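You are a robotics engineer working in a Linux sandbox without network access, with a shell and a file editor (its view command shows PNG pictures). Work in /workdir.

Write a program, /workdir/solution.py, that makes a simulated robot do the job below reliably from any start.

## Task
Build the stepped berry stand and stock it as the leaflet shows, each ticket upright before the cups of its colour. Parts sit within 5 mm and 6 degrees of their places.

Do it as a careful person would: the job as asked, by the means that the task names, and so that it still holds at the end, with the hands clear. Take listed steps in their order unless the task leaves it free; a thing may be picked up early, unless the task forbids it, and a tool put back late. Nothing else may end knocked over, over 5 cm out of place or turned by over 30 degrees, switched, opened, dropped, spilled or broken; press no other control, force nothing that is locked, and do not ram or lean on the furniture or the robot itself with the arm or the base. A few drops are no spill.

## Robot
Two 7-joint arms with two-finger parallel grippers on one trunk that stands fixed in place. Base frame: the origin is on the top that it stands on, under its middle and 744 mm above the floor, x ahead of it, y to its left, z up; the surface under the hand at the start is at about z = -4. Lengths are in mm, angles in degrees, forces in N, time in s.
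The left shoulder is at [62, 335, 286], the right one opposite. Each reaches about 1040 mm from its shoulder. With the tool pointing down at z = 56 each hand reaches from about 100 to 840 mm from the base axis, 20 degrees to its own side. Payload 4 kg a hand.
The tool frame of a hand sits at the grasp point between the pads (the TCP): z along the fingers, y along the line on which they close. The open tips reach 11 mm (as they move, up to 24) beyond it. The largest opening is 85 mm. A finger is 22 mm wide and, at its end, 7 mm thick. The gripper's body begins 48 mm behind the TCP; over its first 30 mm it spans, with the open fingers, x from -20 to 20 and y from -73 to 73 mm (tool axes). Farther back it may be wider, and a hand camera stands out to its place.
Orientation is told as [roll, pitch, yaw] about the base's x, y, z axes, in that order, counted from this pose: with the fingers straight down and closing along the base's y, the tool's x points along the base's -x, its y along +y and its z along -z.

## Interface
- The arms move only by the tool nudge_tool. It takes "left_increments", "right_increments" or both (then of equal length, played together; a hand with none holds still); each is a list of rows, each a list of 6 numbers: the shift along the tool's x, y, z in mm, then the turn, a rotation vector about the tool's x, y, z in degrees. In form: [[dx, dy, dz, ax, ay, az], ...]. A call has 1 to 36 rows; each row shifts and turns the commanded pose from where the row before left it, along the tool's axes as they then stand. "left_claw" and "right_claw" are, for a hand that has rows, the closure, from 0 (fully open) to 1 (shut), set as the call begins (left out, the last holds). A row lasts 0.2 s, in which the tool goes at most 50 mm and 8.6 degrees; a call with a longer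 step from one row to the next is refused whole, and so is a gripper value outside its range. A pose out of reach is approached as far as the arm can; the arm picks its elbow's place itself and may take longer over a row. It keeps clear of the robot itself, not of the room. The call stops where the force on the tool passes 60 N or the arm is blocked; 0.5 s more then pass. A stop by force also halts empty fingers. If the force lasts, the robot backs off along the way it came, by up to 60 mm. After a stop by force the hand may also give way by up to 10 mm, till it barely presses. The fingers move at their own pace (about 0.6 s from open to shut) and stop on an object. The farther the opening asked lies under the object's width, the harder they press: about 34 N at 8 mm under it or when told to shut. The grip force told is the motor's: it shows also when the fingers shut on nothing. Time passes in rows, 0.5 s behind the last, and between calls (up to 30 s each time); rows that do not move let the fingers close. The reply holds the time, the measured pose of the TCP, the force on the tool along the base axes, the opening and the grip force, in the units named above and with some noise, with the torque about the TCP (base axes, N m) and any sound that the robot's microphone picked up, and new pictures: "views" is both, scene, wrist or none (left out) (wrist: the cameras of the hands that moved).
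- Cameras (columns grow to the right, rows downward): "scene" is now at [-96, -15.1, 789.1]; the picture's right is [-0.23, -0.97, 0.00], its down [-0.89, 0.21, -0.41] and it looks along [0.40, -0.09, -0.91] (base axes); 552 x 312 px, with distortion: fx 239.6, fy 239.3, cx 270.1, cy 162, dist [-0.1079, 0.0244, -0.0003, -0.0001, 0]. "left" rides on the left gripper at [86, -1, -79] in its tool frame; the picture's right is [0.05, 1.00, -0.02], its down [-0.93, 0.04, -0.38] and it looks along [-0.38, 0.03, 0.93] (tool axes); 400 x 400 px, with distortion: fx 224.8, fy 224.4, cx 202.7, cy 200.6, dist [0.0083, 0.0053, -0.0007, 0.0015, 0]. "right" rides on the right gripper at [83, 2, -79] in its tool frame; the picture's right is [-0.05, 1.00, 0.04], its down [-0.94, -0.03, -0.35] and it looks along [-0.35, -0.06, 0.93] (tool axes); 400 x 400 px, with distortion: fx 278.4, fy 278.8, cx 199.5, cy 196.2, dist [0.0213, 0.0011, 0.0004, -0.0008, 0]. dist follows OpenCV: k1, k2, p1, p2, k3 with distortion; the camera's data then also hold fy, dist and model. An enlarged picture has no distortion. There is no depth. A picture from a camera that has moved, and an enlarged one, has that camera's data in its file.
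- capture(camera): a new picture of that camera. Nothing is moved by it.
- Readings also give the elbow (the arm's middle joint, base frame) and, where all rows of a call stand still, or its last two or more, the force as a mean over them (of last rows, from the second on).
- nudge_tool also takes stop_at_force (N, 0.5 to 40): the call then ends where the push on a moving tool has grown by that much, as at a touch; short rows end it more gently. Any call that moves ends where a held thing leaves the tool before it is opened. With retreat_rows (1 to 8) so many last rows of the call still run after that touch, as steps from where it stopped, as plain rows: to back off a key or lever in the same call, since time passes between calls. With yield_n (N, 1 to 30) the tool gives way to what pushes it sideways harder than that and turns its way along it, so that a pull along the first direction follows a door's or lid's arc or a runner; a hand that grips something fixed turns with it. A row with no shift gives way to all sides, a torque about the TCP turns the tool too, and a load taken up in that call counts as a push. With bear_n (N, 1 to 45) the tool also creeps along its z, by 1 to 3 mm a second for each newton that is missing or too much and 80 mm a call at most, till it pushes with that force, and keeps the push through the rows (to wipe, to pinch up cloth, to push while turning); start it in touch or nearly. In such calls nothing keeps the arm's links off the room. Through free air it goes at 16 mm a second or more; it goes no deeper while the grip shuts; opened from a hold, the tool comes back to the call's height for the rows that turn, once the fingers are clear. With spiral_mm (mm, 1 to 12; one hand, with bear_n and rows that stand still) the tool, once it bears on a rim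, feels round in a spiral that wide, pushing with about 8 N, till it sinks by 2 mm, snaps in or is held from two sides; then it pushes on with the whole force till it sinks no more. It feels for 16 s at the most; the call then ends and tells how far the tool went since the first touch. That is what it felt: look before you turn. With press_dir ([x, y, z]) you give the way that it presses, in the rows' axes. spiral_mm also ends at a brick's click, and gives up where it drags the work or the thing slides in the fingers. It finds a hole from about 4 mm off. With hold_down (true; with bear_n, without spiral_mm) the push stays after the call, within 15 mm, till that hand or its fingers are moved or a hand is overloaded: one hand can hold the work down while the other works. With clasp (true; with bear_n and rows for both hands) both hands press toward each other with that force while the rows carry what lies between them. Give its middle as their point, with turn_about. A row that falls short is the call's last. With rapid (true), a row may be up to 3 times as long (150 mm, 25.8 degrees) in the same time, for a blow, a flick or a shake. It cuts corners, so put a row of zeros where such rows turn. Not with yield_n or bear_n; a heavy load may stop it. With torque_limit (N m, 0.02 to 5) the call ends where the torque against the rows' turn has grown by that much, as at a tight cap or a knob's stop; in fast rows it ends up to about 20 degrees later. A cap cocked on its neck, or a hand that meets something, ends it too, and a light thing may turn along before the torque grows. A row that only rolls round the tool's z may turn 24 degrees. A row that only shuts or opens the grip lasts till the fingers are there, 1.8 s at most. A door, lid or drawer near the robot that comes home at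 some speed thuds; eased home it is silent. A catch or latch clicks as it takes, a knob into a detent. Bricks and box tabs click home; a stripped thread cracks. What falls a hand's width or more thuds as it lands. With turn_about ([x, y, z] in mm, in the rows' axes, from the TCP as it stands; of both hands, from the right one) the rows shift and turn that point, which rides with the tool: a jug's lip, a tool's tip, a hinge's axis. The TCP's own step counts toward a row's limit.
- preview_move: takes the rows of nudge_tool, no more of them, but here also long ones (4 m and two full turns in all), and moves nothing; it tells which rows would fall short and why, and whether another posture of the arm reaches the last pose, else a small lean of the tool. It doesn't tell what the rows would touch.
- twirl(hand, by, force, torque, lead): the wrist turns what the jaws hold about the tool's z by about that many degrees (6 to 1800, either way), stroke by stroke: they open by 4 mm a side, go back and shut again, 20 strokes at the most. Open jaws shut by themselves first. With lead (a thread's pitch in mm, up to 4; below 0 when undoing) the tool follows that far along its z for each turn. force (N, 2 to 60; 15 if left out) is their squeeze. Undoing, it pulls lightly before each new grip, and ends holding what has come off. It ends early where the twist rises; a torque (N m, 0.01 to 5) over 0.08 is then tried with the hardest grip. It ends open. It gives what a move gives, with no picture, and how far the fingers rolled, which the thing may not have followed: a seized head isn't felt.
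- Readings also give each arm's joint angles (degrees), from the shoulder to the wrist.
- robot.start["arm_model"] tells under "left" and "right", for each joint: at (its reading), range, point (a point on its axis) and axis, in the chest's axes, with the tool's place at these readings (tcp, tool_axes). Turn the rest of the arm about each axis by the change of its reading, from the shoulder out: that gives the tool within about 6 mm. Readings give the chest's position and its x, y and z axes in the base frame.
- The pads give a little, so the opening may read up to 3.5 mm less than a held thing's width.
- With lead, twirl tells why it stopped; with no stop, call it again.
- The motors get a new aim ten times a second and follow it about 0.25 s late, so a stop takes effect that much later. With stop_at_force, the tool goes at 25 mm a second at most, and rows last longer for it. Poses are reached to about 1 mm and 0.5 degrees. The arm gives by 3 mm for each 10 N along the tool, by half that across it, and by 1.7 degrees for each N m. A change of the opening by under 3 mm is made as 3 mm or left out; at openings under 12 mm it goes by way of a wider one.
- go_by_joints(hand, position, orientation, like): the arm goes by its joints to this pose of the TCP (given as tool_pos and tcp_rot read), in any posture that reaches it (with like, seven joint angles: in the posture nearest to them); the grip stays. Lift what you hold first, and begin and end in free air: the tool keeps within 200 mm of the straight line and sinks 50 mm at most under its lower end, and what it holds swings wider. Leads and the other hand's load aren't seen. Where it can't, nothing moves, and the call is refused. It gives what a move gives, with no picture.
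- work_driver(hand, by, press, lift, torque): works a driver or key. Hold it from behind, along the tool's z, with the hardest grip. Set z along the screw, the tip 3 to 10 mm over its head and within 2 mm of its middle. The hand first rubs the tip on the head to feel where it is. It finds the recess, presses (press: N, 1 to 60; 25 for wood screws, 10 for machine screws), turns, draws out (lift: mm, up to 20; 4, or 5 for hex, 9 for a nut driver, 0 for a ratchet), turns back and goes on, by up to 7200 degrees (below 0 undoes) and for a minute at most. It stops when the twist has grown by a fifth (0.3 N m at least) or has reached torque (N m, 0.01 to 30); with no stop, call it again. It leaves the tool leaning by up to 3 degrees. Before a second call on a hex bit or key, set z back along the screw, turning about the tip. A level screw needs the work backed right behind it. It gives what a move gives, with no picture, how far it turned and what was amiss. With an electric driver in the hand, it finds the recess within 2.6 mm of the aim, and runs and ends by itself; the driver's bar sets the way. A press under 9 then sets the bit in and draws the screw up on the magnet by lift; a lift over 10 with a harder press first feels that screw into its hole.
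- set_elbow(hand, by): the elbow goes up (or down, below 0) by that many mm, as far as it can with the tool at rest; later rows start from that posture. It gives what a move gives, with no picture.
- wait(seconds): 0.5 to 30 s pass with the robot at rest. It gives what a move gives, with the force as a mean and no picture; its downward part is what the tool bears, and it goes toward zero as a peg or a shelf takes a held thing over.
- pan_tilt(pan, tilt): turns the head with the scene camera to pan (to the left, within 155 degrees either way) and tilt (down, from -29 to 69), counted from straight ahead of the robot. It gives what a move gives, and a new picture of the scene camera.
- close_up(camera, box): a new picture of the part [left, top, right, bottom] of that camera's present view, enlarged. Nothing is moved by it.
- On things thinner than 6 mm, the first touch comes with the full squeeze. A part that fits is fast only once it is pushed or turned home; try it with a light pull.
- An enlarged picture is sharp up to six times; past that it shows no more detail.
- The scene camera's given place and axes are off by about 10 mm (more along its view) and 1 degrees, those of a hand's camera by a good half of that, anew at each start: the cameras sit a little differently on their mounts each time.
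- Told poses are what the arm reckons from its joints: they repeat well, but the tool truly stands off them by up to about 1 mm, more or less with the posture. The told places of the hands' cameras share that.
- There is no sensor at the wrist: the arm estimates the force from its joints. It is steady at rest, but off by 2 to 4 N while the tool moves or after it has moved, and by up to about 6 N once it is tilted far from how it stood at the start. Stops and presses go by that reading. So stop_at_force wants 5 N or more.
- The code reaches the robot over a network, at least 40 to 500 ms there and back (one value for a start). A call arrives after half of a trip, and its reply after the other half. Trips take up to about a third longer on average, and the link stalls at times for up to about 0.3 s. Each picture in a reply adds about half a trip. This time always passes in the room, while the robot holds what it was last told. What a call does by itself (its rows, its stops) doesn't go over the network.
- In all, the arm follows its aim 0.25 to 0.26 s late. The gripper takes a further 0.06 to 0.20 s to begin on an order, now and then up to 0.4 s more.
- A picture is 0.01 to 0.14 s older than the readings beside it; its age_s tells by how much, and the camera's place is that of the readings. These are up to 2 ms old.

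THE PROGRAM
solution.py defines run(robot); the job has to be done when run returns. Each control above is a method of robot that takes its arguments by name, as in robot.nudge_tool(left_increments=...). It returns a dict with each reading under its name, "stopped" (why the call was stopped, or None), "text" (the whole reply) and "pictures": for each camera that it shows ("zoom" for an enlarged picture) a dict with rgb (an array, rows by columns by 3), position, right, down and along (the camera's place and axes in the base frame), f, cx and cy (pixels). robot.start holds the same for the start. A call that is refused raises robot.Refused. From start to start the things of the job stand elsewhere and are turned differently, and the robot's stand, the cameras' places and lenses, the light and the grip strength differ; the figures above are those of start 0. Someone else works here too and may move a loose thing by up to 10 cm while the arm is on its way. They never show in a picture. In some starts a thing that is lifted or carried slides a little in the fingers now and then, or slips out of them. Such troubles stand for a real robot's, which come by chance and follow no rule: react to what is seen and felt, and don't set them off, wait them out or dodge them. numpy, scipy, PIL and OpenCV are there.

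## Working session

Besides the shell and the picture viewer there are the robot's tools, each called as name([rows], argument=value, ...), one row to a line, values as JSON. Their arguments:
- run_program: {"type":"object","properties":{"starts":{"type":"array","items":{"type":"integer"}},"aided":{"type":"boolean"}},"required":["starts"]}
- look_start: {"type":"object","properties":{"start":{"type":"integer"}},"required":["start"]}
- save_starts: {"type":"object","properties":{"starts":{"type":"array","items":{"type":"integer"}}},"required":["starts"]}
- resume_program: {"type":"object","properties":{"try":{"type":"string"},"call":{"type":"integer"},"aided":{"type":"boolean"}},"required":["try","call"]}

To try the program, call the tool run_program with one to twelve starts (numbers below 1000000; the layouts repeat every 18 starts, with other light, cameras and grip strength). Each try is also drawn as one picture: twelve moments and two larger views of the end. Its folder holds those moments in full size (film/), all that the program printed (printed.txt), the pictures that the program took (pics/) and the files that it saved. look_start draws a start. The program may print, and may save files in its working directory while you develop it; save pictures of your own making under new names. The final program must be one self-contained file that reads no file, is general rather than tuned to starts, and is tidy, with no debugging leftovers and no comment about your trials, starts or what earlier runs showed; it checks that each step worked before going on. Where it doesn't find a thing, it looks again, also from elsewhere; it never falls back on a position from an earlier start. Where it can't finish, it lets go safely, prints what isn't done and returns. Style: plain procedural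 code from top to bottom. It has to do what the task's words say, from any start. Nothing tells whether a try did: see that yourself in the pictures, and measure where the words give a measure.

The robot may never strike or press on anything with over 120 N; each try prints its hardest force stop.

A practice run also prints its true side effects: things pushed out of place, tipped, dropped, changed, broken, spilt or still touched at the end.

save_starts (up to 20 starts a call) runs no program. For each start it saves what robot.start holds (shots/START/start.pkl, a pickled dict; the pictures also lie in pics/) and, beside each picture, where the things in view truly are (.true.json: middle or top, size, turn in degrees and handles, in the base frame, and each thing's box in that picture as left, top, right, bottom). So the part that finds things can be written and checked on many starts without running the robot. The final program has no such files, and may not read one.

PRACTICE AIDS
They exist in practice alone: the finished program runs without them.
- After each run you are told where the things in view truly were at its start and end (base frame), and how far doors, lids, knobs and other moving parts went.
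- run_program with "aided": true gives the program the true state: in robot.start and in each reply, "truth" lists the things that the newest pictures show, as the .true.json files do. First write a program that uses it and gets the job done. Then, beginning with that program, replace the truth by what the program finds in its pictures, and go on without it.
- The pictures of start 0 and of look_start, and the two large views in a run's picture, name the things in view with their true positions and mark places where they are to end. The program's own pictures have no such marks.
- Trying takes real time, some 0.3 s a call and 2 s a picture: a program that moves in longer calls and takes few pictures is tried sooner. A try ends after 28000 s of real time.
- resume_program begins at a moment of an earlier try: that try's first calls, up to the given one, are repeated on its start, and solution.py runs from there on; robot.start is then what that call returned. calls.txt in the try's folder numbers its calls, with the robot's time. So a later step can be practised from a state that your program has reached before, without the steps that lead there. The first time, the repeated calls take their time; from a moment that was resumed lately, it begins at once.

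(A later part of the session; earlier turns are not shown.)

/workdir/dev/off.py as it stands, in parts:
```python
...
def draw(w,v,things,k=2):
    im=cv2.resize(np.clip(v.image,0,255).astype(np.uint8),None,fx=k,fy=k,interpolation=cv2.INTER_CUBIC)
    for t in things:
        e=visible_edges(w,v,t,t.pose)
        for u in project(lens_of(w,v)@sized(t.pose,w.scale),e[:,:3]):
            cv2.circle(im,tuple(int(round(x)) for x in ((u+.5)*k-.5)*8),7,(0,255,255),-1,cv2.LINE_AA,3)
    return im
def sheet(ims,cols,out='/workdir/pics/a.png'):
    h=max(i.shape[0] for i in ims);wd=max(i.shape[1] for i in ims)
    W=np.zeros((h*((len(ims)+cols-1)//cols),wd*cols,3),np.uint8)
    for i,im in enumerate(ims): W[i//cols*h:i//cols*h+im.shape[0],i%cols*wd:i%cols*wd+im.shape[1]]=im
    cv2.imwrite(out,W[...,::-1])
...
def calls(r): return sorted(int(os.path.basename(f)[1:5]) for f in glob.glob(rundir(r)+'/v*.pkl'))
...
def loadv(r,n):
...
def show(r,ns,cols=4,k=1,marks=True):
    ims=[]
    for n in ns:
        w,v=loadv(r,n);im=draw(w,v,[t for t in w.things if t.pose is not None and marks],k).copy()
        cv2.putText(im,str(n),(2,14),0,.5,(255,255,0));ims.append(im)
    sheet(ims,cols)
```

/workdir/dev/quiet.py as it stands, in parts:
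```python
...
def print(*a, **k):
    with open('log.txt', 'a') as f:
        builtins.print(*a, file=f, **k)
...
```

run_program(starts=[0,1,3,4,5,6], aided=true)

```text
start 0: the program ran to its end; ended at 194 s after 126 calls; force stops 0; side effects: none; picture: runs/011_start0/film.png
truly, at the start (base frame, mm): grooved plinth middle [284.0, -54.0, 13.0], turned 79.0 degrees; stepped side middle [573.0, 243.0, 60.0], turned 91.0 degrees; stepped side middle [623.0, 244.0, 60.0], turned 91.0 degrees; cup tread middle [240.0, 306.0, 2.0], turned -100.0 degrees; cup tread middle [396.0, 281.0, 2.0], turned -94.0 degrees; cup tread middle [483.0, 219.0, 2.0], turned -101.0 degrees; cranberry cup middle [508.0, -92.0, 29.0], turned -59.0 degrees; cranberry cup middle [223.0, -445.0, 29.0], turned -78.0 degrees; cranberry ticket middle [434.0, -314.0, 20.0], turned -96.0 degrees; blueberry cup middle [-14.0, -230.0, 29.0], turned 25.0 degrees; blueberry cup middle [522.0, -497.0, 29.0], turned 37.0 degrees; blueberry ticket middle [426.0, -389.0, 20.0], turned 84.0 degrees; gooseberry cup middle [355.0, -320.0, 29.0], turned 167.0 degrees; gooseberry cup middle [266.0, -332.0, 29.0], turned 93.0 degrees; gooseberry cup middle [531.0, 30.0, 29.0], turned 74.0 degrees; gooseberry ticket middle [441.0, -240.0, 20.0], turned 84.0 degrees
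truly, at the end (base frame, mm): grooved plinth middle [284.0, -54.0, 13.0], turned 79.0 degrees; stepped side middle [573.0, 243.0, 60.0], turned 91.0 degrees; stepped side middle [623.0, 244.0, 60.0], turned 91.0 degrees; cup tread middle [240.0, 306.0, 2.0], turned -100.0 degrees; cup tread middle [396.0, 281.0, 2.0], turned -94.0 degrees; cup tread middle [483.0, 219.0, 2.0], turned -101.0 degrees; cranberry cup middle [179.0, -540.0, 29.0], turned 85.0 degrees; cranberry cup middle [508.0, -92.0, 29.0], turned -59.0 degrees; cranberry cup middle [223.0, -445.0, 29.0], turned -78.0 degrees; cranberry ticket middle [434.0, -314.0, 20.0], turned -96.0 degrees; blueberry cup middle [-14.0, -230.0, 29.0], turned 25.0 degrees; blueberry cup middle [522.0, -497.0, 29.0], turned 37.0 degrees; blueberry ticket middle [426.0, -389.0, 20.0], turned 84.0 degrees; gooseberry cup middle [355.0, -320.0, 29.0], turned 167.0 degrees; gooseberry cup middle [266.0, -332.0, 29.0], turned 93.0 degrees; gooseberry cup middle [531.0, 30.0, 29.0], turned 74.0 degrees

start 1: the program ran to its end; ended at 407 s after 291 calls; force stops 0; side effects: bs cranberry0 broken; picture: runs/011_start1/film.png
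truly, at the start (base frame, mm): grooved plinth middle [323.0, -140.0, 7.0], turned 13.0 degrees; stepped side middle [459.0, 112.0, 51.0], turned 94.0 degrees; stepped side middle [506.0, 116.0, 51.0], turned 94.0 degrees; cup tread middle [131.0, 145.0, -3.0], turned -84.0 degrees; cup tread middle [270.0, 125.0, -3.0], turned -66.0 degrees; cup tread middle [366.0, 202.0, -3.0], turned -78.0 degrees; cranberry cup middle [541.0, -188.0, 22.0], turned 81.0 degrees; cranberry cup middle [433.0, -444.0, 22.0], turned 171.0 degrees; cranberry cup middle [228.0, -596.0, 22.0], turned -173.0 degrees; cranberry ticket middle [536.0, -380.0, 14.0], turned -85.0 degrees; blueberry cup middle [272.0, -333.0, 22.0], turned 169.0 degrees; blueberry cup middle [320.0, -533.0, 22.0], turned -99.0 degrees; blueberry cup middle [625.0, -427.0, 22.0], turned 10.0 degrees; blueberry ticket middle [530.0, -310.0, 14.0], turned 95.0 degrees; gooseberry cup middle [442.0, -379.0, 22.0], turned -29.0 degrees; gooseberry cup middle [282.0, -401.0, 22.0], turned 88.0 degrees
truly, at the end (base frame, mm): grooved plinth middle [324.0, -141.0, 7.0], turned 13.0 degrees; stepped side middle [436.0, -105.0, 51.0], turned 103.0 degrees; stepped side middle [207.0, -157.0, 51.0], turned 103.0 degrees; cup tread middle [321.0, -132.0, 66.0], turned -167.0 degrees; cup tread middle [307.0, -71.0, 96.0], turned -167.0 degrees; cup tread middle [335.0, -191.0, 36.0], turned 13.0 degrees; cranberry cup middle [542.0, -189.0, 22.0], turned 81.0 degrees; cranberry cup middle [433.0, -444.0, 22.0], turned 171.0 degrees; cranberry cup middle [348.0, -355.0, 11.0], turned 21.0 degrees; cranberry ticket middle [536.0, -380.0, 14.0], turned -85.0 degrees; blueberry cup middle [268.0, -340.0, 22.0],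 turned 167.0 degrees; blueberry cup middle [320.0, -533.0, 22.0], turned -99.0 degrees; blueberry cup middle [625.0, -427.0, 22.0], turned 10.0 degrees; blueberry ticket middle [530.0, -310.0, 14.0], turned 95.0 degrees; gooseberry cup middle [442.0, -379.0, 22.0], turned -29.0 degrees; gooseberry cup middle [282.0, -401.0, 22.0], turned 88.0 degrees

start 3: the program ran to its end; ended at 260 s after 131 calls; force stops 0; side effects: none; picture: runs/011_start3/film.png
truly, at the start (base frame, mm): grooved plinth middle [305.0, -252.0, 14.0], turned 178.0 degrees; stepped side middle [532.0, 79.0, 63.0], turned 77.0 degrees; stepped side middle [585.0, 67.0, 63.0], turned 77.0 degrees; cup tread middle [174.0, 109.0, 2.0], turned 84.0 degrees; cup tread middle [314.0, 65.0, 2.0], turned -95.0 degrees; cup tread middle [421.0, 105.0, 2.0], turned -92.0 degrees; cranberry cup middle [-36.0, -458.0, 31.0], turned 92.0 degrees; cranberry cup middle [88.0, -450.0, 31.0], turned -148.0 degrees; cranberry cup middle [312.0, -590.0, 31.0], turned -139.0 degrees; cranberry ticket middle [399.0, -539.0, 21.0], turned -98.0 degrees; blueberry cup middle [372.0, -736.0, 31.0], turned 28.0 degrees; blueberry cup middle [84.0, -595.0, 31.0], turned -106.0 degrees; blueberry cup middle [531.0, -567.0, 31.0], turned -6.0 degrees; blueberry ticket middle [410.0, -461.0, 21.0], turned 82.0 degrees; gooseberry cup middle [219.0, -526.0, 31.0], turned 14.0 degrees; gooseberry cup middle [341.0, -461.0, 31.0], turned 49.0 degrees
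truly, at the end (base frame, mm): grooved plinth middle [305.0, -252.0, 14.0], turned 178.0 degrees; stepped side middle [532.0, 79.0, 63.0], turned 77.0 degrees; stepped side middle [585.0, 67.0, 63.0], turned 77.0 degrees; cup tread middle [174.0, 109.0, 2.0], turned 84.0 degrees; cup tread middle [314.0, 65.0, 2.0], turned -95.0 degrees; cup tread middle [421.0, 105.0, 2.0], turned -92.0 degrees; cranberry cup middle [-36.0, -458.0, 31.0], turned 92.0 degrees; cranberry cup middle [312.0, -590.0, 31.0], turned -139.0 degrees; cranberry ticket middle [399.0, -539.0, 21.0], turned -98.0 degrees; blueberry cup middle [372.0, -736.0, 31.0], turned 28.0 degrees; blueberry cup middle [531.0, -567.0, 31.0], turned -6.0 degrees; blueberry ticket middle [410.0, -461.0, 21.0], turned 82.0 degrees; gooseberry cup middle [219.0, -526.0, 31.0], turned 14.0 degrees; gooseberry cup middle [341.0, -461.0, 31.0], turned 49.0 degrees; gooseberry cup middle [238.0, -452.0, 31.0], turned -3.0 degrees; gooseberry ticket middle [388.0, -618.0, 21.0], turned 82.0 degrees

start 4: the program ran to its end; ended at 253 s after 122 calls; force stops 0; side effects: bs side1 is still touched; picture: runs/011_start4/film.png
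truly, at the start (base frame, mm): grooved plinth middle [350.0, -39.0, 9.0], turned -80.0 degrees; stepped side middle [487.0, 297.0, 57.0], turned 81.0 degrees; stepped side middle [538.0, 289.0, 57.0], turned 81.0 degrees; cup tread middle [72.0, 213.0, -2.0], turned -178.0 degrees; cup tread middle [304.0, 300.0, -2.0], turned -89.0 degrees; cup tread middle [382.0, 333.0, -2.0], turned -88.0 degrees; cranberry cup middle [360.0, -263.0, 26.0], turned 150.0 degrees; cranberry cup middle [428.0, -342.0, 26.0], turned -64.0 degrees; cranberry cup middle [331.0, -486.0, 26.0], turned 69.0 degrees; cranberry ticket middle [509.0, -314.0, 16.0], turned -83.0 degrees; blueberry cup middle [448.0, -473.0, 26.0], turned -64.0 degrees; blueberry cup middle [122.0, -191.0, 26.0], turned -145.0 degrees; blueberry cup middle [565.0, -249.0, 26.0], turned -153.0 degrees; blueberry ticket middle [499.0, -238.0, 17.0], turned -83.0 degrees; gooseberry cup middle [111.0, 14.0, 26.0], turned -54.0 degrees; gooseberry cup middle [330.0, -375.0, 26.0], turned -143.0 degrees
truly, at the end (base frame, mm): grooved plinth middle [350.0, -39.0, 9.0], turned -80.0 degrees; stepped side middle [487.0, 297.0, 57.0], turned 81.0 degrees; stepped side middle [447.0, 329.0, 655.0], turned 179.0 degrees; cup tread middle [72.0, 213.0, -2.0], turned -178.0 degrees; cup tread middle [304.0, 300.0, -2.0], turned -89.0 degrees; cup tread middle [382.0, 333.0, -2.0], turned -88.0 degrees; cranberry cup middle [360.0, -263.0, 26.0], turned 150.0 degrees; cranberry cup middle [428.0, -342.0, 26.0], turned -64.0 degrees; cranberry cup middle [331.0, -486.0, 26.0], turned 69.0 degrees; cranberry ticket middle [509.0, -314.0, 16.0], turned -83.0 degrees; blueberry cup middle [448.0, -473.0, 26.0],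 turned -64.0 degrees; blueberry cup middle [122.0, -191.0, 26.0], turned -145.0 degrees; blueberry cup middle [565.0, -249.0, 26.0], turned -153.0 degrees; blueberry ticket middle [499.0, -238.0, 17.0], turned -83.0 degrees; gooseberry cup middle [111.0, 14.0, 26.0], turned -54.0 degrees; gooseberry cup middle [330.0, -375.0, 26.0], turned -143.0 degrees

start 5: the program ran to its end; ended at 229 s after 132 calls; force stops 0; side effects: none; picture: runs/011_start5/film.png
truly, at the start (base frame, mm): grooved plinth middle [353.0, -22.0, 16.0], turned -77.0 degrees; stepped side middle [435.0, 386.0, 59.0], turned 91.0 degrees; stepped side middle [482.0, 387.0, 59.0], turned 91.0 degrees; cup tread middle [71.0, 203.0, 6.0], turned -170.0 degrees; cup tread middle [271.0, 281.0, 6.0], turned -79.0 degrees; cup tread middle [340.0, 320.0, 6.0], turned -77.0 degrees; cranberry cup middle [235.0, -433.0, 31.0], turned 126.0 degrees; cranberry cup middle [353.0, -447.0, 31.0], turned -79.0 degrees; cranberry cup middle [154.0, -322.0, 31.0], turned 87.0 degrees; cranberry ticket middle [519.0, -263.0, 22.0], turned -77.0 degrees; blueberry cup middle [409.0, -261.0, 31.0], turned -163.0 degrees; blueberry cup middle [628.0, -278.0, 31.0], turned 86.0 degrees; blueberry cup middle [133.0, -131.0, 31.0], turned -124.0 degrees; blueberry ticket middle [503.0, -196.0, 22.0], turned -77.0 degrees; gooseberry cup middle [330.0, -306.0, 31.0], turned 16.0 degrees; gooseberry cup middle [240.0, -220.0, 31.0], turned -133.0 degrees
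truly, at the end (base frame, mm): grooved plinth middle [353.0, -22.0, 16.0], turned -77.0 degrees; stepped side middle [435.0, 386.0, 59.0], turned 91.0 degrees; stepped side middle [482.0, 387.0, 59.0], turned 91.0 degrees; cup tread middle [71.0, 203.0, 6.0], turned -170.0 degrees; cup tread middle [271.0, 281.0, 6.0], turned -79.0 degrees; cup tread middle [340.0, 320.0, 6.0], turned -77.0 degrees; cranberry cup middle [235.0, -433.0, 31.0], turned 126.0 degrees; cranberry cup middle [353.0, -447.0, 31.0], turned -79.0 degrees; cranberry cup middle [154.0, -322.0, 31.0], turned 87.0 degrees; cranberry ticket middle [519.0, -263.0, 22.0], turned -77.0 degrees; blueberry cup middle [409.0, -261.0, 31.0], turned -163.0 degrees; blueberry cup middle [628.0, -278.0, 31.0], turned 86.0 degrees; blueberry cup middle [133.0, -131.0, 31.0], turned -124.0 degrees; blueberry ticket middle [503.0, -196.0, 22.0], turned -77.0 degrees; gooseberry cup middle [330.0, -306.0, 31.0], turned 16.0 degrees; gooseberry cup middle [240.0, -220.0, 31.0], turned -133.0 degrees

start 6: the program ran to its end; ended at 450 s after 271 calls; force stops 0; side effects: none; picture: runs/011_start6/film.png
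truly, at the start (base frame, mm): grooved plinth middle [263.0, 53.0, 14.0], turned -94.0 degrees; stepped side middle [441.0, 205.0, 59.0], turned 88.0 degrees; stepped side middle [490.0, 204.0, 59.0], turned 88.0 degrees; cup tread middle [171.0, 457.0, 3.0], turned 90.0 degrees; cup tread middle [294.0, 359.0, 3.0], turned -89.0 degrees; cup tread middle [391.0, 361.0, 3.0], turned -99.0 degrees; cranberry cup middle [194.0, -277.0, 29.0], turned -80.0 degrees; cranberry cup middle [338.0, -446.0, 29.0], turned 23.0 degrees; cranberry cup middle [559.0, -266.0, 29.0], turned 162.0 degrees; cranberry ticket middle [406.0, -256.0, 20.0], turned -93.0 degrees; blueberry cup middle [226.0, -165.0, 29.0], turned -106.0 degrees; blueberry cup middle [-10.0, -194.0, 29.0], turned 32.0 degrees; blueberry cup middle [430.0, -64.0, 29.0], turned -80.0 degrees; blueberry ticket middle [410.0, -184.0, 21.0], turned -93.0 degrees; gooseberry cup middle [342.0, -383.0, 29.0], turned 162.0 degrees; gooseberry cup middle [101.0, -166.0, 29.0], turned 80.0 degrees
truly, at the end (base frame, mm): grooved plinth middle [263.0, 53.0, 14.0], turned -94.0 degrees; stepped side middle [283.0, 173.0, 59.0], turned -4.0 degrees; stepped side middle [266.0, -69.0, 59.0], turned -4.0 degrees; cup tread middle [339.0, 47.0, 106.0], turned -94.0 degrees; cup tread middle [274.0, 52.0, 75.0], turned -94.0 degrees; cup tread middle [210.0, 56.0, 44.0], turned 86.0 degrees; cranberry cup middle [193.0, -280.0, 29.0], turned -80.0 degrees; cranberry cup middle [338.0, -446.0, 29.0], turned 23.0 degrees; cranberry cup middle [559.0, -266.0, 29.0], turned 162.0 degrees; cranberry ticket middle [406.0, -256.0, 20.0], turned -93.0 degrees; blueberry cup middle [226.0, -165.0, 29.0], turned -106.0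 degrees; blueberry cup middle [-10.0, -194.0, 29.0], turned 32.0 degrees; blueberry cup middle [430.0, -64.0, 29.0], turned -80.0 degrees; blueberry ticket middle [410.0, -184.0, 21.0], turned -93.0 degrees; gooseberry cup middle [342.0, -383.0, 29.0], turned 162.0 degrees; gooseberry cup middle [101.0, -166.0, 29.0], turned 80.0 degrees
```

```bash
cd /workdir && for s in 0 3 4 5; do echo "#### $s"; grep -v '^calibrated' runs/011_start$s/log.txt | cut -c1-330 | tail -22; done
```

```text
#### 0
leaflet ['red', 'blue', 'green'] [22 21] [np.float64(42.20472301136363), np.float64(36.77565696022727), np.float64(32.58567116477273)]
  tread 0.99  tread 0.97  tread 0.97  side 0.89  side 0.91  red cup 0.87  green cup 0.86  blue cup 0.99  red cup 0.0  green cup 0.84  blue cup 0.82  green cup 0.82  blue cup 0.3  red ticket 1.0  green ticket 1.0  blue ticket 1.0  red cup 0.89  red cup 0.81  blue cup 0.7looked [ 123.53 -501.26   -4.45] []
== call 66 clock 123.3 cpu 24
side left cost 2.7 lean 0 [624.52 245.91  -0.42]
  loose [-2.63  3.03 -0.1   0.2 ] 0.7
  loose [ 0.1  -0.51 -0.02 -0.14] 0.71
  loose [-0.03 -0.06 -0.   -0.21] 0.61
  side 0.42TROUBLE: the side is not where it was.
== call 76 clock 142.0 cpu 25
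  side 0.88missing []
side left cost 1.5 lean 0 [624.53 245.99  -0.42]
  loose [-2.84  2.68 -0.1   0.15] 0.77
  side 0.67  loose [ 0.52 -0.03 -0.03 -0.07] 0.72
  loose [-0.43 -0.25  0.   -0.17] 0.63
  side 0.48TROUBLE: the side is not where it was.
== call 98 clock 168.1 cpu 28
  side 0.89missing []
side left cost 1.5 lean 0 [624.51 246.    -0.43]
  loose [-2.46  2.83 -0.12  0.2 ] 0.69
  side 0.35TROUBLE: the side is not where it was.
open ['side', 'side', 'tread', 'tread', 'tread', 'red cup', 'red cup', 'red cup', 'blue cup', 'blue cup', 'blue cup', 'green cup', 'green cup', 'green cup', 'red ticket', 'blue ticket', 'green ticket']
#### 3
  tread 0.96  tread 0.97  tread 0.95  side 0.94  side 0.9  red cup 0.97  green cup 0.88  blue cup 0.92  red cup 0.96  green cup 0.84  blue cup 0.88  red cup 0.0  green cup 0.14  blue cup 0.38  red ticket 1.0  green ticket 1.0  blue ticket 1.0  red cup 0.82  green cup 0.82  blue cup 0.75looked [ 142.45 -700.1    -4.29] []
== call 67 clock 140.6 cpu 20
side right cost 2.3 lean 0 [585.07  67.16  -0.32]
  loose [-0.76  1.19 -0.06  0.07] 0.86
  loose [ 0.34 -0.13 -0.08 -0.01] 0.85
  loose [ 0.19 -0.22 -0.04 -0.04] 0.64
  side 0.65TROUBLE: the side is not where it was.
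== call 76 clock 165.4 cpu 22
  side 0.91missing []
side right cost 2.0 lean 0 [585.05  67.13  -0.32]
  loose [-0.82  1.17  0.06  0.08] 0.89
  loose [ 0.55 -0.31 -0.08 -0.03] 0.77
  loose [-0.19  0.09 -0.02 -0.08] 0.64
  side 0.46TROUBLE: the side is not where it was.
== call 98 clock 205.6 cpu 25
  side 0.91missing []
side right cost 2.0 lean 0 [585.04  67.04  -0.31]
  loose [ 2.13  1.29 -0.1   0.14] 0.9
  loose [-2.44 -0.38 -0.11 -0.09] 0.79
  loose [ 0.16  0.03 -0.02 -0.09] 0.64
  side 0.65TROUBLE: the side is not where it was.
open ['side', 'side', 'tread', 'tread', 'tread', 'red cup', 'red cup', 'red cup', 'blue cup', 'blue cup', 'blue cup', 'green cup', 'green cup', 'green cup', 'red ticket', 'blue ticket', 'green ticket']
#### 4
  tread 0.99  tread 0.99  tread 0.86  side 0.97  side 0.99  red cup 0.92  green cup 0.81  blue cup 0.95  red cup 0.9  green cup 0.8  blue cup 0.82  red cup 0.89  green cup 0.78  blue cup 0.81  red ticket 1.0  green ticket 1.0  blue ticket 1.0== call 63 clock 132.1 cpu 26
side left cost 2.8 lean 0 [535.91 289.29  -3.7 ]
  loose [ 0.15 -1.59 -0.06  0.26] 0.97
  loose [ 0.16 -0.11  0.05 -0.1 ] 0.95
  loose [ 0.16  0.07 -0.02 -0.03] 0.88
  loose [-0.64 -0.27 -0.04 -0.04] 0.83
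  grip -0.0 25.7
  held [-0.43  1.69  0.25  0.14  0.56  0.01] 0.91 12.5 25.6
  held [ 0.07 -0.46  0.76  0.15 -0.24 -0.  ] 0.94 12.5 26.1
  stand [ 1.63  0.79  0.03 -0.02] 0.29
TROUBLE: the stand is not where it was.
== call 79 clock 175.8 cpu 28
  plinth 0.96missing []
  held [-1.64  0.22  2.34  0.07  1.17 -0.03] 0.96 12.5 25.8
  stand [-0.4   0.37  0.01 -0.09] 0.47
TROUBLE: the stand is not where it was.
== call 95 clock 205.8 cpu 29
  plinth 0.96missing []
  held [-4.91 -0.43 10.98 -0.13  5.62  0.16] 0.95 12.5 25.4
  stand [-0.36  0.34  0.01 -0.11] 0.49
TROUBLE: the stand is not where it was.
open ['side', 'side', 'tread', 'tread', 'tread', 'red cup', 'red cup', 'red cup', 'blue cup', 'blue cup', 'blue cup', 'green cup', 'green cup', 'green cup', 'red ticket', 'blue ticket', 'green ticket']
#### 5
  loose [ 0.46  1.26 -0.03  0.32] 0.88
  side 0.36  loose [-0.2   0.02 -0.02 -0.01] 0.86
  loose [ 0.06  0.04  0.   -0.07] 0.81
  loose [ 0.13 -0.3  -0.08 -0.01] 0.69
  side 0.5TROUBLE: the side is not where it was.
== call 73 clock 145.5 cpu 25
  side 0.92missing []
side left cost 4.6 lean 0 [482.16 386.29   3.36]
  loose [ 0.3   1.28 -0.05  0.3 ] 0.89
  side 0.54  loose [ 0.13  0.05 -0.02 -0.01] 0.87
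  loose [-0.05 -0.24 -0.01 -0.08] 0.8
  loose [ 0.03  0.17 -0.03 -0.02] 0.7
  side 0.5TROUBLE: the side is not where it was.
== call 97 clock 182.1 cpu 29
  side 0.95missing []
side left cost 4.5 lean 0 [482.16 386.23   3.36]
  loose [ 0.35  1.16 -0.04  0.32] 0.88
  side 0.55  loose [ 0.08 -0.07 -0.   -0.04] 0.87
  loose [-0.08  0.09  0.   -0.05] 0.81
  loose [-0.24  0.12 -0.07 -0.  ] 0.69
  side 0.5TROUBLE: the side is not where it was.
open ['side', 'side', 'tread', 'tread', 'tread', 'red cup', 'red cup', 'red cup', 'blue cup', 'blue cup', 'blue cup', 'green cup', 'green cup', 'green cup', 'red ticket', 'blue ticket', 'green ticket']
```

```bash
cd /workdir && for s in 1; do echo "#### $s"; cat runs/011_start$s/log.txt | cut -c1-200 ; done; tail -32 runs/011_start6/log.txt
```

```text
#### 1
calibrated {'left': array([ 2.47, -2.3 ,  4.9 , -0.41, -0.07,  0.4 , -0.04]), 'right': array([-4.44,  3.78,  2.87, -0.21, -0.23, -0.27,  0.09]), 'scene': array([ 2.21, -0.4 ,  4.53, -0.07, -0.11, -0.0
leaflet ['red', 'blue', 'green'] [22 21] [np.float64(35.19344815340909), np.float64(39.19806463068182), np.float64(32.97931463068182)]
  tread 1.0  tread 0.97  tread 0.96  side 0.95  side 0.96  red cup 0.93  green cup 0.91  blue cup 0.88  red cup 0.91  green cup 0.88  blue cup 0.87  red cup 0.0  green cup 0.84  blue cup 0.81  red tic
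== call 66 clock 117.0 cpu 19
side left cost 4.4 lean 0 [504.52 114.28  -4.19]
  loose [ 0.45 -0.74 -0.    0.07] 0.96
  loose [ 0.48 -0.27  0.07  0.01] 0.94
  loose [-0.12  0.28  0.01 -0.08] 0.87
  loose [ 0.25  0.07 -0.07 -0.02] 0.89
  grip -0.1 62.6
  held [ 0.26  0.48  0.24  0.1  -0.43 -0.03] 0.91 11.2 62.4
  held [ 0.57  0.22  0.12 -0.11 -0.48  0.06] 0.86 11.2 62.6
  stand [-0.73  0.57 -0.16 -0.07] 0.94
  held [ 0.09 -0.68 -0.71  0.   -0.05 -0.02] 0.95 11.2 62.4
  stand [ 0.43 -0.04 -0.08 -0.03] 0.9
  held [ 0.64  0.55 -2.08 -0.02 -1.43 -0.01] 0.9 11.2 63.2
  in [ 0.44  0.6   2.87  0.22 -1.99 -0.1 ]
  held [-0.07 -0.09  0.23 -0.06 -0.06  0.04] 0.88 11.2 63.0
  stand [-0.37  0.11 -0.03  0.03] 0.95
   [96] nudge_tool stopped: stopped in row 9 (left hand): the force on the tool changed by as much as was asked; the c
  held [-1.14  0.03  2.38 -0.03  2.38 -0.04] 0.92 11.2 62.4
  in [-0.82 -0.57  2.65  0.01  1.83  0.19]
  stand [-0.09 -0.53 -0.14  0.09] 0.87
  seat side [ 0.07 -0.44 -0.1  -0.39  0.58 -0.2 ] 0.99
== call 101 clock 164.6 cpu 22
side left cost 0.1 lean 0 [458.55 111.7   -4.25]
  loose [0.02 0.47 0.03 0.07] 0.99
  loose [ 0.2   0.06  0.05 -0.01] 0.94
  loose [ 0.1  -0.26  0.01 -0.06] 0.82
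  loose [ 0.28  0.45 -0.18 -0.07] 0.93
  grip -0.1 61.8
  held [ 0.68  0.34  1.2  -0.03 -0.57  0.17] 0.95 11.2 62.4
  held [ 0.01 -0.34 -0.62 -0.05 -0.28  0.19] 0.89 11.2 61.7
  stand [ 1.21  0.29 -0.11  0.08] 0.93
  held [-0.52  0.07 -0.07  0.09  0.32  0.03] 0.95 11.2 61.7
  stand [-0.19 -0.03 -0.11  0.06] 0.94
  held [ 0.54  0.06 -0.37  0.09 -0.25  0.05] 0.89 11.2 61.5
  in [-0.19 -0.12  0.64 -0.12 -0.49 -0.02]
  stand [-0.03 -0.12 -0.13 -0.  ] 0.91
  seat side [-0.38 -0.1  -0.04 -0.09  0.62 -0.  ] 0.96
== call 126 clock 195.8 cpu 23
tread left cost 0.3 lean 0 [365.1  200.86  -8.11]
  loose [ 0.46  0.34 -0.16 -0.15] 1.0
  loose [ 0.05 -0.17 -0.21  0.01] 0.97
  loose [ 0.31 -0.07  0.07 -0.02] 0.99
  loose [-0.15 -0.15  0.17 -0.02] 0.99
  grip 0.0 93.8
  held [ 0.37  0.71  0.41 -0.03  0.09  0.22] 0.98 50.8 93.9
  held [-0.24  0.05 -0.43 -0.   -0.12  0.01] 0.94 50.8 93.8
  stand [ 0.06 -0.76  0.02 -0.05] 0.88
  held [ 0.31 -0.34  0.33  0.02 -0.05  0.01] 0.97 50.8 94.0
  stand [ 0.03  0.13 -0.05  0.04] 0.77
  held [-0.52  0.32 -0.29 -0.01 -0.02 -0.1 ] 0.98 50.8 94.0
  in [-0.09  0.95 -0.38  0.22  0.02  0.13]
  stand [-0.24 -0.34 -0.6   0.03] 0.85
  seat tread [-0.26  0.22 -0.14 -0.1   0.01  0.1 ] 0.92
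== call 153 clock 234.5 cpu 25
tread right cost 0.5 lean 0 [131.15 143.66  -8.04]
  loose [ 0.18 -0.02  0.01 -0.02] 0.98
  loose [ 0.1  -0.02 -0.16 -0.01] 0.99
  loose [-0.12 -0.13  0.09  0.  ] 1.0
  loose [ 0.05 -0.1  -0.05 -0.  ] 1.0
  grip 0.0 93.5
  held [ 0.44  0.06  0.24  0.01 -0.13 -0.02] 1.0 50.8 94.1
  held [ 0.07  0.05  0.1  -0.04  0.1   0.06] 0.92 50.8 93.9
  stand [ 0.5   0.16 -0.25 -0.11] 0.9
  held [-0.25 -0.1  -0.15 -0.04  0.03 -0.01] 0.99 50.8 93.8
  stand [-0.48  0.08 -0.3   0.15] 0.91
  held [ 0.09  0.53 -0.06 -0.03 -0.01 -0.06] 0.99 50.8 93.4
  in [ 0.26 -0.91 -0.34 -0.11  0.04  0.09]
  stand [-0.07 -0.71 -0.79  0.04] 0.86
  seat tread [ 0.15 -0.16 -0.59  0.01  0.16  0.01] 0.95
== call 181 clock 273.5 cpu 26
tread right cost 0.1 lean 0 [269.41 124.47  -8.15]
  loose [-0.45 -0.15 -0.09  0.  ] 0.98
  loose [ 0.23 -0.17  0.13 -0.01] 0.96
  loose [ 0.14 -0.05 -0.11  0.03] 0.99
  loose [ 0.16  0.19 -0.17 -0.03] 1.0
  grip 0.4 94.3
  held [ 0.57  1.24  0.06 -0.01 -0.02  0.11] 0.98 51.2 93.8
  held [-0.31 -0.11  0.04 -0.04  0.08 -0.03] 0.93 51.2 94.1
  stand [ 0.13  0.66 -0.34 -0.03] 0.92
  held [ 0.19  0.17 -0.44 -0.05 -0.05 -0.01] 0.96 51.2 93.8
  stand [ 0.15 -0.18 -0.17 -0.13] 0.86
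  held [-0.18 -0.11  0.2  -0.04  0.06  0.04] 1.0 50.8 93.9
  in [-0.05 -0.14 -0.22 -0.13 -0.01 -0.06]
  stand [-0.3  -0.1  -0.4   0.05] 0.92
  seat tread [-0.04 -0.01 -0.43 -0.1   0.09 -0.07] 0.93
== call 206 clock 308.3 cpu 27
red cup right cost 1.0 lean 12 [ 227.17 -595.4    -8.24]
  loose [ 0.76 -0.53  0.08 -0.  ] 0.89
  loose [ 0.13 -0.23  0.12  0.  ] 0.9
  loose [0.1  0.3  0.09 0.  ] 0.85
  loose [-0.23  0.35 -0.02  0.  ] 0.7
  grip -3.7 4.4
  held [-3.81  0.51  6.43  0.04  0.78 -0.  ] 0.85 41.2 4.5
  held [-4.06  0.32  5.7   0.15  3.27 -0.04] 0.96 41.2 3.4
  stand [ 0.33 -0.82 -0.57  0.19] 0.9
  held [ 0.3  -0.06 -0.21  0.13 -0.32 -0.04] 0.97 41.2 3.7
  stand [-0.12 -0.13 -0.48 -0.03] 0.85
  held [ 0.48 -0.05 -0.27  0.   -0.67 -0.  ] 0.95 41.2 4.5
  in [-0.37 -0.22  0.    0.05  0.6  -0.37]
  stand [ 0.12  0.1  -0.41 -0.02] 0.76
  seat red cup [-0.19 -0.52 -0.18  0.25  0.03 -0.  ] 0.18
TROUBLE: the red cup is not in its seat.
== call 232 clock 346.0 cpu 32
  red cup 0.5missing ['red cup']
red cup left cost 0.6 lean 12 [ 539.73 -188.89   -8.24]
  loose [ 0.1  -0.25  0.24 -0.  ] 0.99
  loose [ 0.16 -0.21  0.26 -0.  ] 0.85
  loose [ 0.26 -0.3   0.2   0.  ] 0.74
  loose [0.11 0.01 0.06 0.  ] 0.82
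   [256] nudge_tool stopped: stopped in row 3 (left hand): the held thing left the tool; the commanded pose is now the 
  grip -4.1 0.0
TROUBLE: the fingers did not get hold of the red cup.
== call 260 clock 378.4 cpu 36
  red cup 0.46missing ['red cup']
red cup left cost 0.6 lean 12 [ 540.36 -189.64   -7.47]
  loose [ 2.54  1.29 -0.   -0.  ] 0.55
  loose [ 0.92 -0.2   0.   -0.  ] 0.47
  red cup 0.46TROUBLE: the red cup is not where it was.
open ['red cup', 'red cup', 'red cup', 'blue cup', 'blue cup', 'blue cup', 'green cup', 'green cup', 'green cup', 'red ticket', 'blue ticket', 'green ticket']
  stand [-0.2   0.54 -0.2  -0.13] 0.79
  held [ 0.09  0.18 -0.12  0.06 -0.07 -0.03] 0.94 52.8 73.8
  stand [ 0.08  0.08 -0.35 -0.05] 0.85
  held [ 0.26 -0.26 -0.03  0.03 -0.03 -0.03] 0.89 52.8 73.2
  in [-0.43  0.09 -0.42  0.09 -0.25 -0.16]
  stand [-0.5   0.09 -0.53 -0.12] 0.81
  seat tread [ 0.18  0.12 -0.44  0.1  -0.15 -0.1 ] 0.94
== call 204 clock 366.6 cpu 34
red cup left cost 0.6 lean 12 [ 194.67 -277.04   -2.68]
  loose [-0.26 -0.78  0.08  0.  ] 0.84
  loose [-0.01 -0.1   0.08  0.  ] 0.82
  loose [-0.15 -0.09  0.02  0.  ] 0.82
  loose [ 0.14 -0.52 -0.11  0.  ] 0.6
  grip -3.9 4.3
TROUBLE: the fingers did not get hold of the red cup.
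== call 220 clock 391.1 cpu 36
red cup left cost 0.6 lean 12 [ 194.52 -278.43   -3.61]
  loose [-1.3  -0.2   0.11 -0.  ] 0.82
  loose [ 0.02 -0.    0.09 -0.  ] 0.8
  loose [-0.22 -0.34  0.    0.  ] 0.78
  loose [ 0.04  0.04  0.03 -0.  ] 0.63
  grip -5.2 4.7
TROUBLE: the fingers did not get hold of the red cup.
== call 239 clock 415.8 cpu 38
red cup left cost 0.6 lean 12 [ 193.08 -278.96   -3.48]
  loose [-0.44 -0.89 -0.02  0.  ] 0.8
  loose [-0.19  0.32  0.    0.  ] 0.81
  loose [-0.02 -0.18  0.01 -0.  ] 0.81
  loose [0.24 0.21 0.08 0.  ] 0.68
  grip -4.4 2.3
TROUBLE: the fingers did not get hold of the red cup.
open ['red cup', 'red cup', 'red cup', 'blue cup', 'blue cup', 'blue cup', 'green cup', 'green cup', 'green cup', 'red ticket', 'blue ticket', 'green ticket']
```

```bash
cd /workdir && ls runs/011_start1 | grep -v pkl; cat runs/011_start1/printed.txt | head -20; sed -n 215,262p runs/011_start1/calls.txt | cut -c1-220; head -1 runs/011_start1/log.txt; head -3 runs/011_start6/log.txt | cut -c1-600; python3 - <<'E'
from dev.off import *
r='011_start1'
ns=[n for n in calls(r) if 210<n<262 and loadv(r,n)[1].camera!='scene'];print(ns)
show(r,ns,4,1,False)
E
```

```text
calls.txt
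film
film.png
log.txt
pics
printed.txt
solution.py
215 324.4 s close_up
216 326.1 s nudge_tool
217 328.3 s nudge_tool
218 328.4 s close_up
219 330.0 s go_by_joints
220 333.4 s go_by_joints
221 334.4 s wait
222 334.5 s close_up
223 336.5 s nudge_tool
224 336.6 s close_up
225 337.7 s nudge_tool
226 338.7 s nudge_tool
227 340.4 s nudge_tool
228 340.5 s close_up
229 342.4 s nudge_tool
230 344.4 s nudge_tool
231 346.0 s nudge_tool
232 346.1 s close_up
233 347.4 s nudge_tool
234 348.7 s nudge_tool
235 349.9 s nudge_tool
236 352.8 s go_by_joints
237 353.9 s wait
238 354.0 s close_up
239 354.1 s close_up
240 354.3 s close_up
241 354.4 s close_up
242 354.5 s close_up
243 354.6 s close_up
244 354.8 s close_up
245 354.9 s close_up
246 355.0 s close_up
247 362.7 s go_by_joints
248 363.7 s wait
249 363.8 s close_up
250 365.7 s nudge_tool
251 365.8 s close_up
252 368.1 s nudge_tool
253 368.2 s close_up
254 370.1 s nudge_tool
255 370.2 s close_up
256 371.9 s nudge_tool
257 373.3 s nudge_tool
258 375.3 s nudge_tool
259 376.9 s nudge_tool
260 378.4 s nudge_tool
261 379.8 s nudge_tool
262 381.0 s nudge_tool
calibrated {'left': array([ 2.47, -2.3 ,  4.9 , -0.41, -0.07,  0.4 , -0.04]), 'right': array([-4.44,  3.78,  2.87, -0.21, -0.23, -0.27,  0.09]), 'scene': array([ 2.21, -0.4 ,  4.53, -0.07, -0.11, -0.02,  0.02])} [0.39 0.46 0.73 0.07 0.06 0.06 0.2  0.43 0.44 0.73 0.06 0.06 0.06 0.2  4.92 3.98 2.98 0.24 0.3  0.15 0.29 0.07 0.08 0.24 0.06 0.  ] [0.97 0.94 0.94 0.99 0.95 0.99 0.94 0.95 1.   0.95 0.96 1.   1.   0.94 1.  ] [ 322.48 -140.84   -8.26] 12.56697315675556 272.72248396398373
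calibrated {'left': array([ 0.15, -3.2 , -8.46, -0.68, -0.57, -0.26, -0.03]), 'right': array([ 1.81, -4.63, -7.53, -0.05,  0.3 ,  0.  , -0.06]), 'scene': array([ 1.23,  2.86, 20.86, -0.44, -0.36, -0.26,  0.06])} [0.49 0.56 0.85 0.08 0.07 0.07 0.22 0.43 0.44 0.76 0.06 0.06 0.06 0.21 4.75 3.51 2.78 0.24 0.31 0.16 0.29 0.07 0.09 0.29 0.07 0.  ] [0.96 0.97 1.   1.   1.   0.94 1.   1.   0.95 1.   0.94 1.   1.   1.   0.94] [263.38  52.17  -2.72] -93.89376127072424 281.68224660625526
leaflet ['red', 'blue', 'green'] [22 22] [np.float64(38.42347301136363), np.float64(40.50905539772727), np.float64(36.56400923295455)]
  tread 0.96  tread 0.96  tread 0.49  side 0.95  side 0.93  red cup 0.91  green cup 0.86  blue cup 0.84  red cup 0.92  green cup 0.85  blue cup 0.83  red cup 0.9  green cup 0.81  blue cup 0.81  red ticket 1.0  green ticket 1.0  blue ticket 1.0  tread 0.84looked [192.63 521.31  -2.72] []
```

View /workdir/pics/a.png

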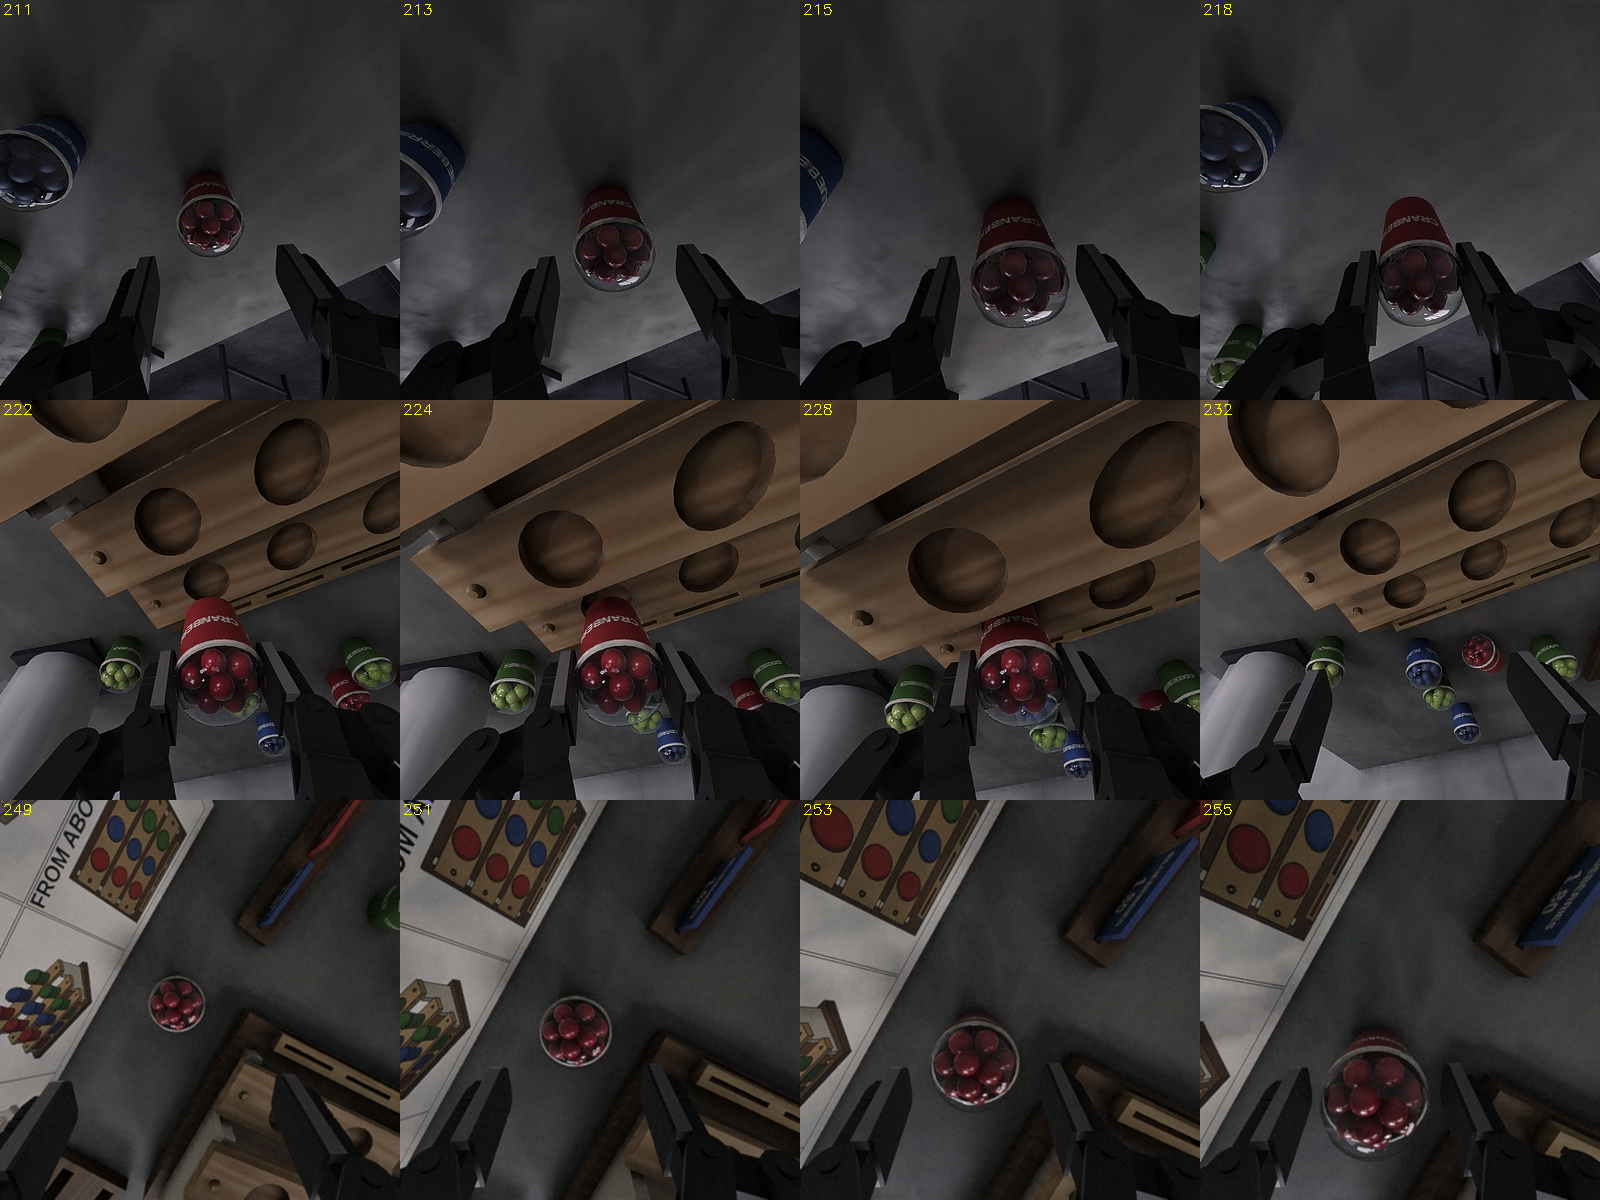

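```bash
cd /workdir && python3 - <<'E'
from dev.off import *
ims=[]
r='011_start1'
ns=[n for n in calls(r) if 256<n and loadv(r,n)[1].camera!='scene'];print(ns)
for rr,n in [(r,255)]+[(r,n) for n in ns]+[(r,215),(r,218),(r,222)]:
    w,v=loadv(rr,n)
    im=draw(w,v,[t for t in w.things if t.pose is not None and t.kind=='cup' and n in(215,222)],3)
    ims.append(im[420:1120,300:900])
sheet([cv2.resize(i,None,fx=.75,fy=.75) for i in ims],3)
E
grep -i -B1 -A3 'cup' runs/010_start2/log.txt | grep -i 'grip' | head -12; grep -n "cup" runs/010_start2/solution.py | grep -i "grip\|squeeze"
```

```text
(no output)
```

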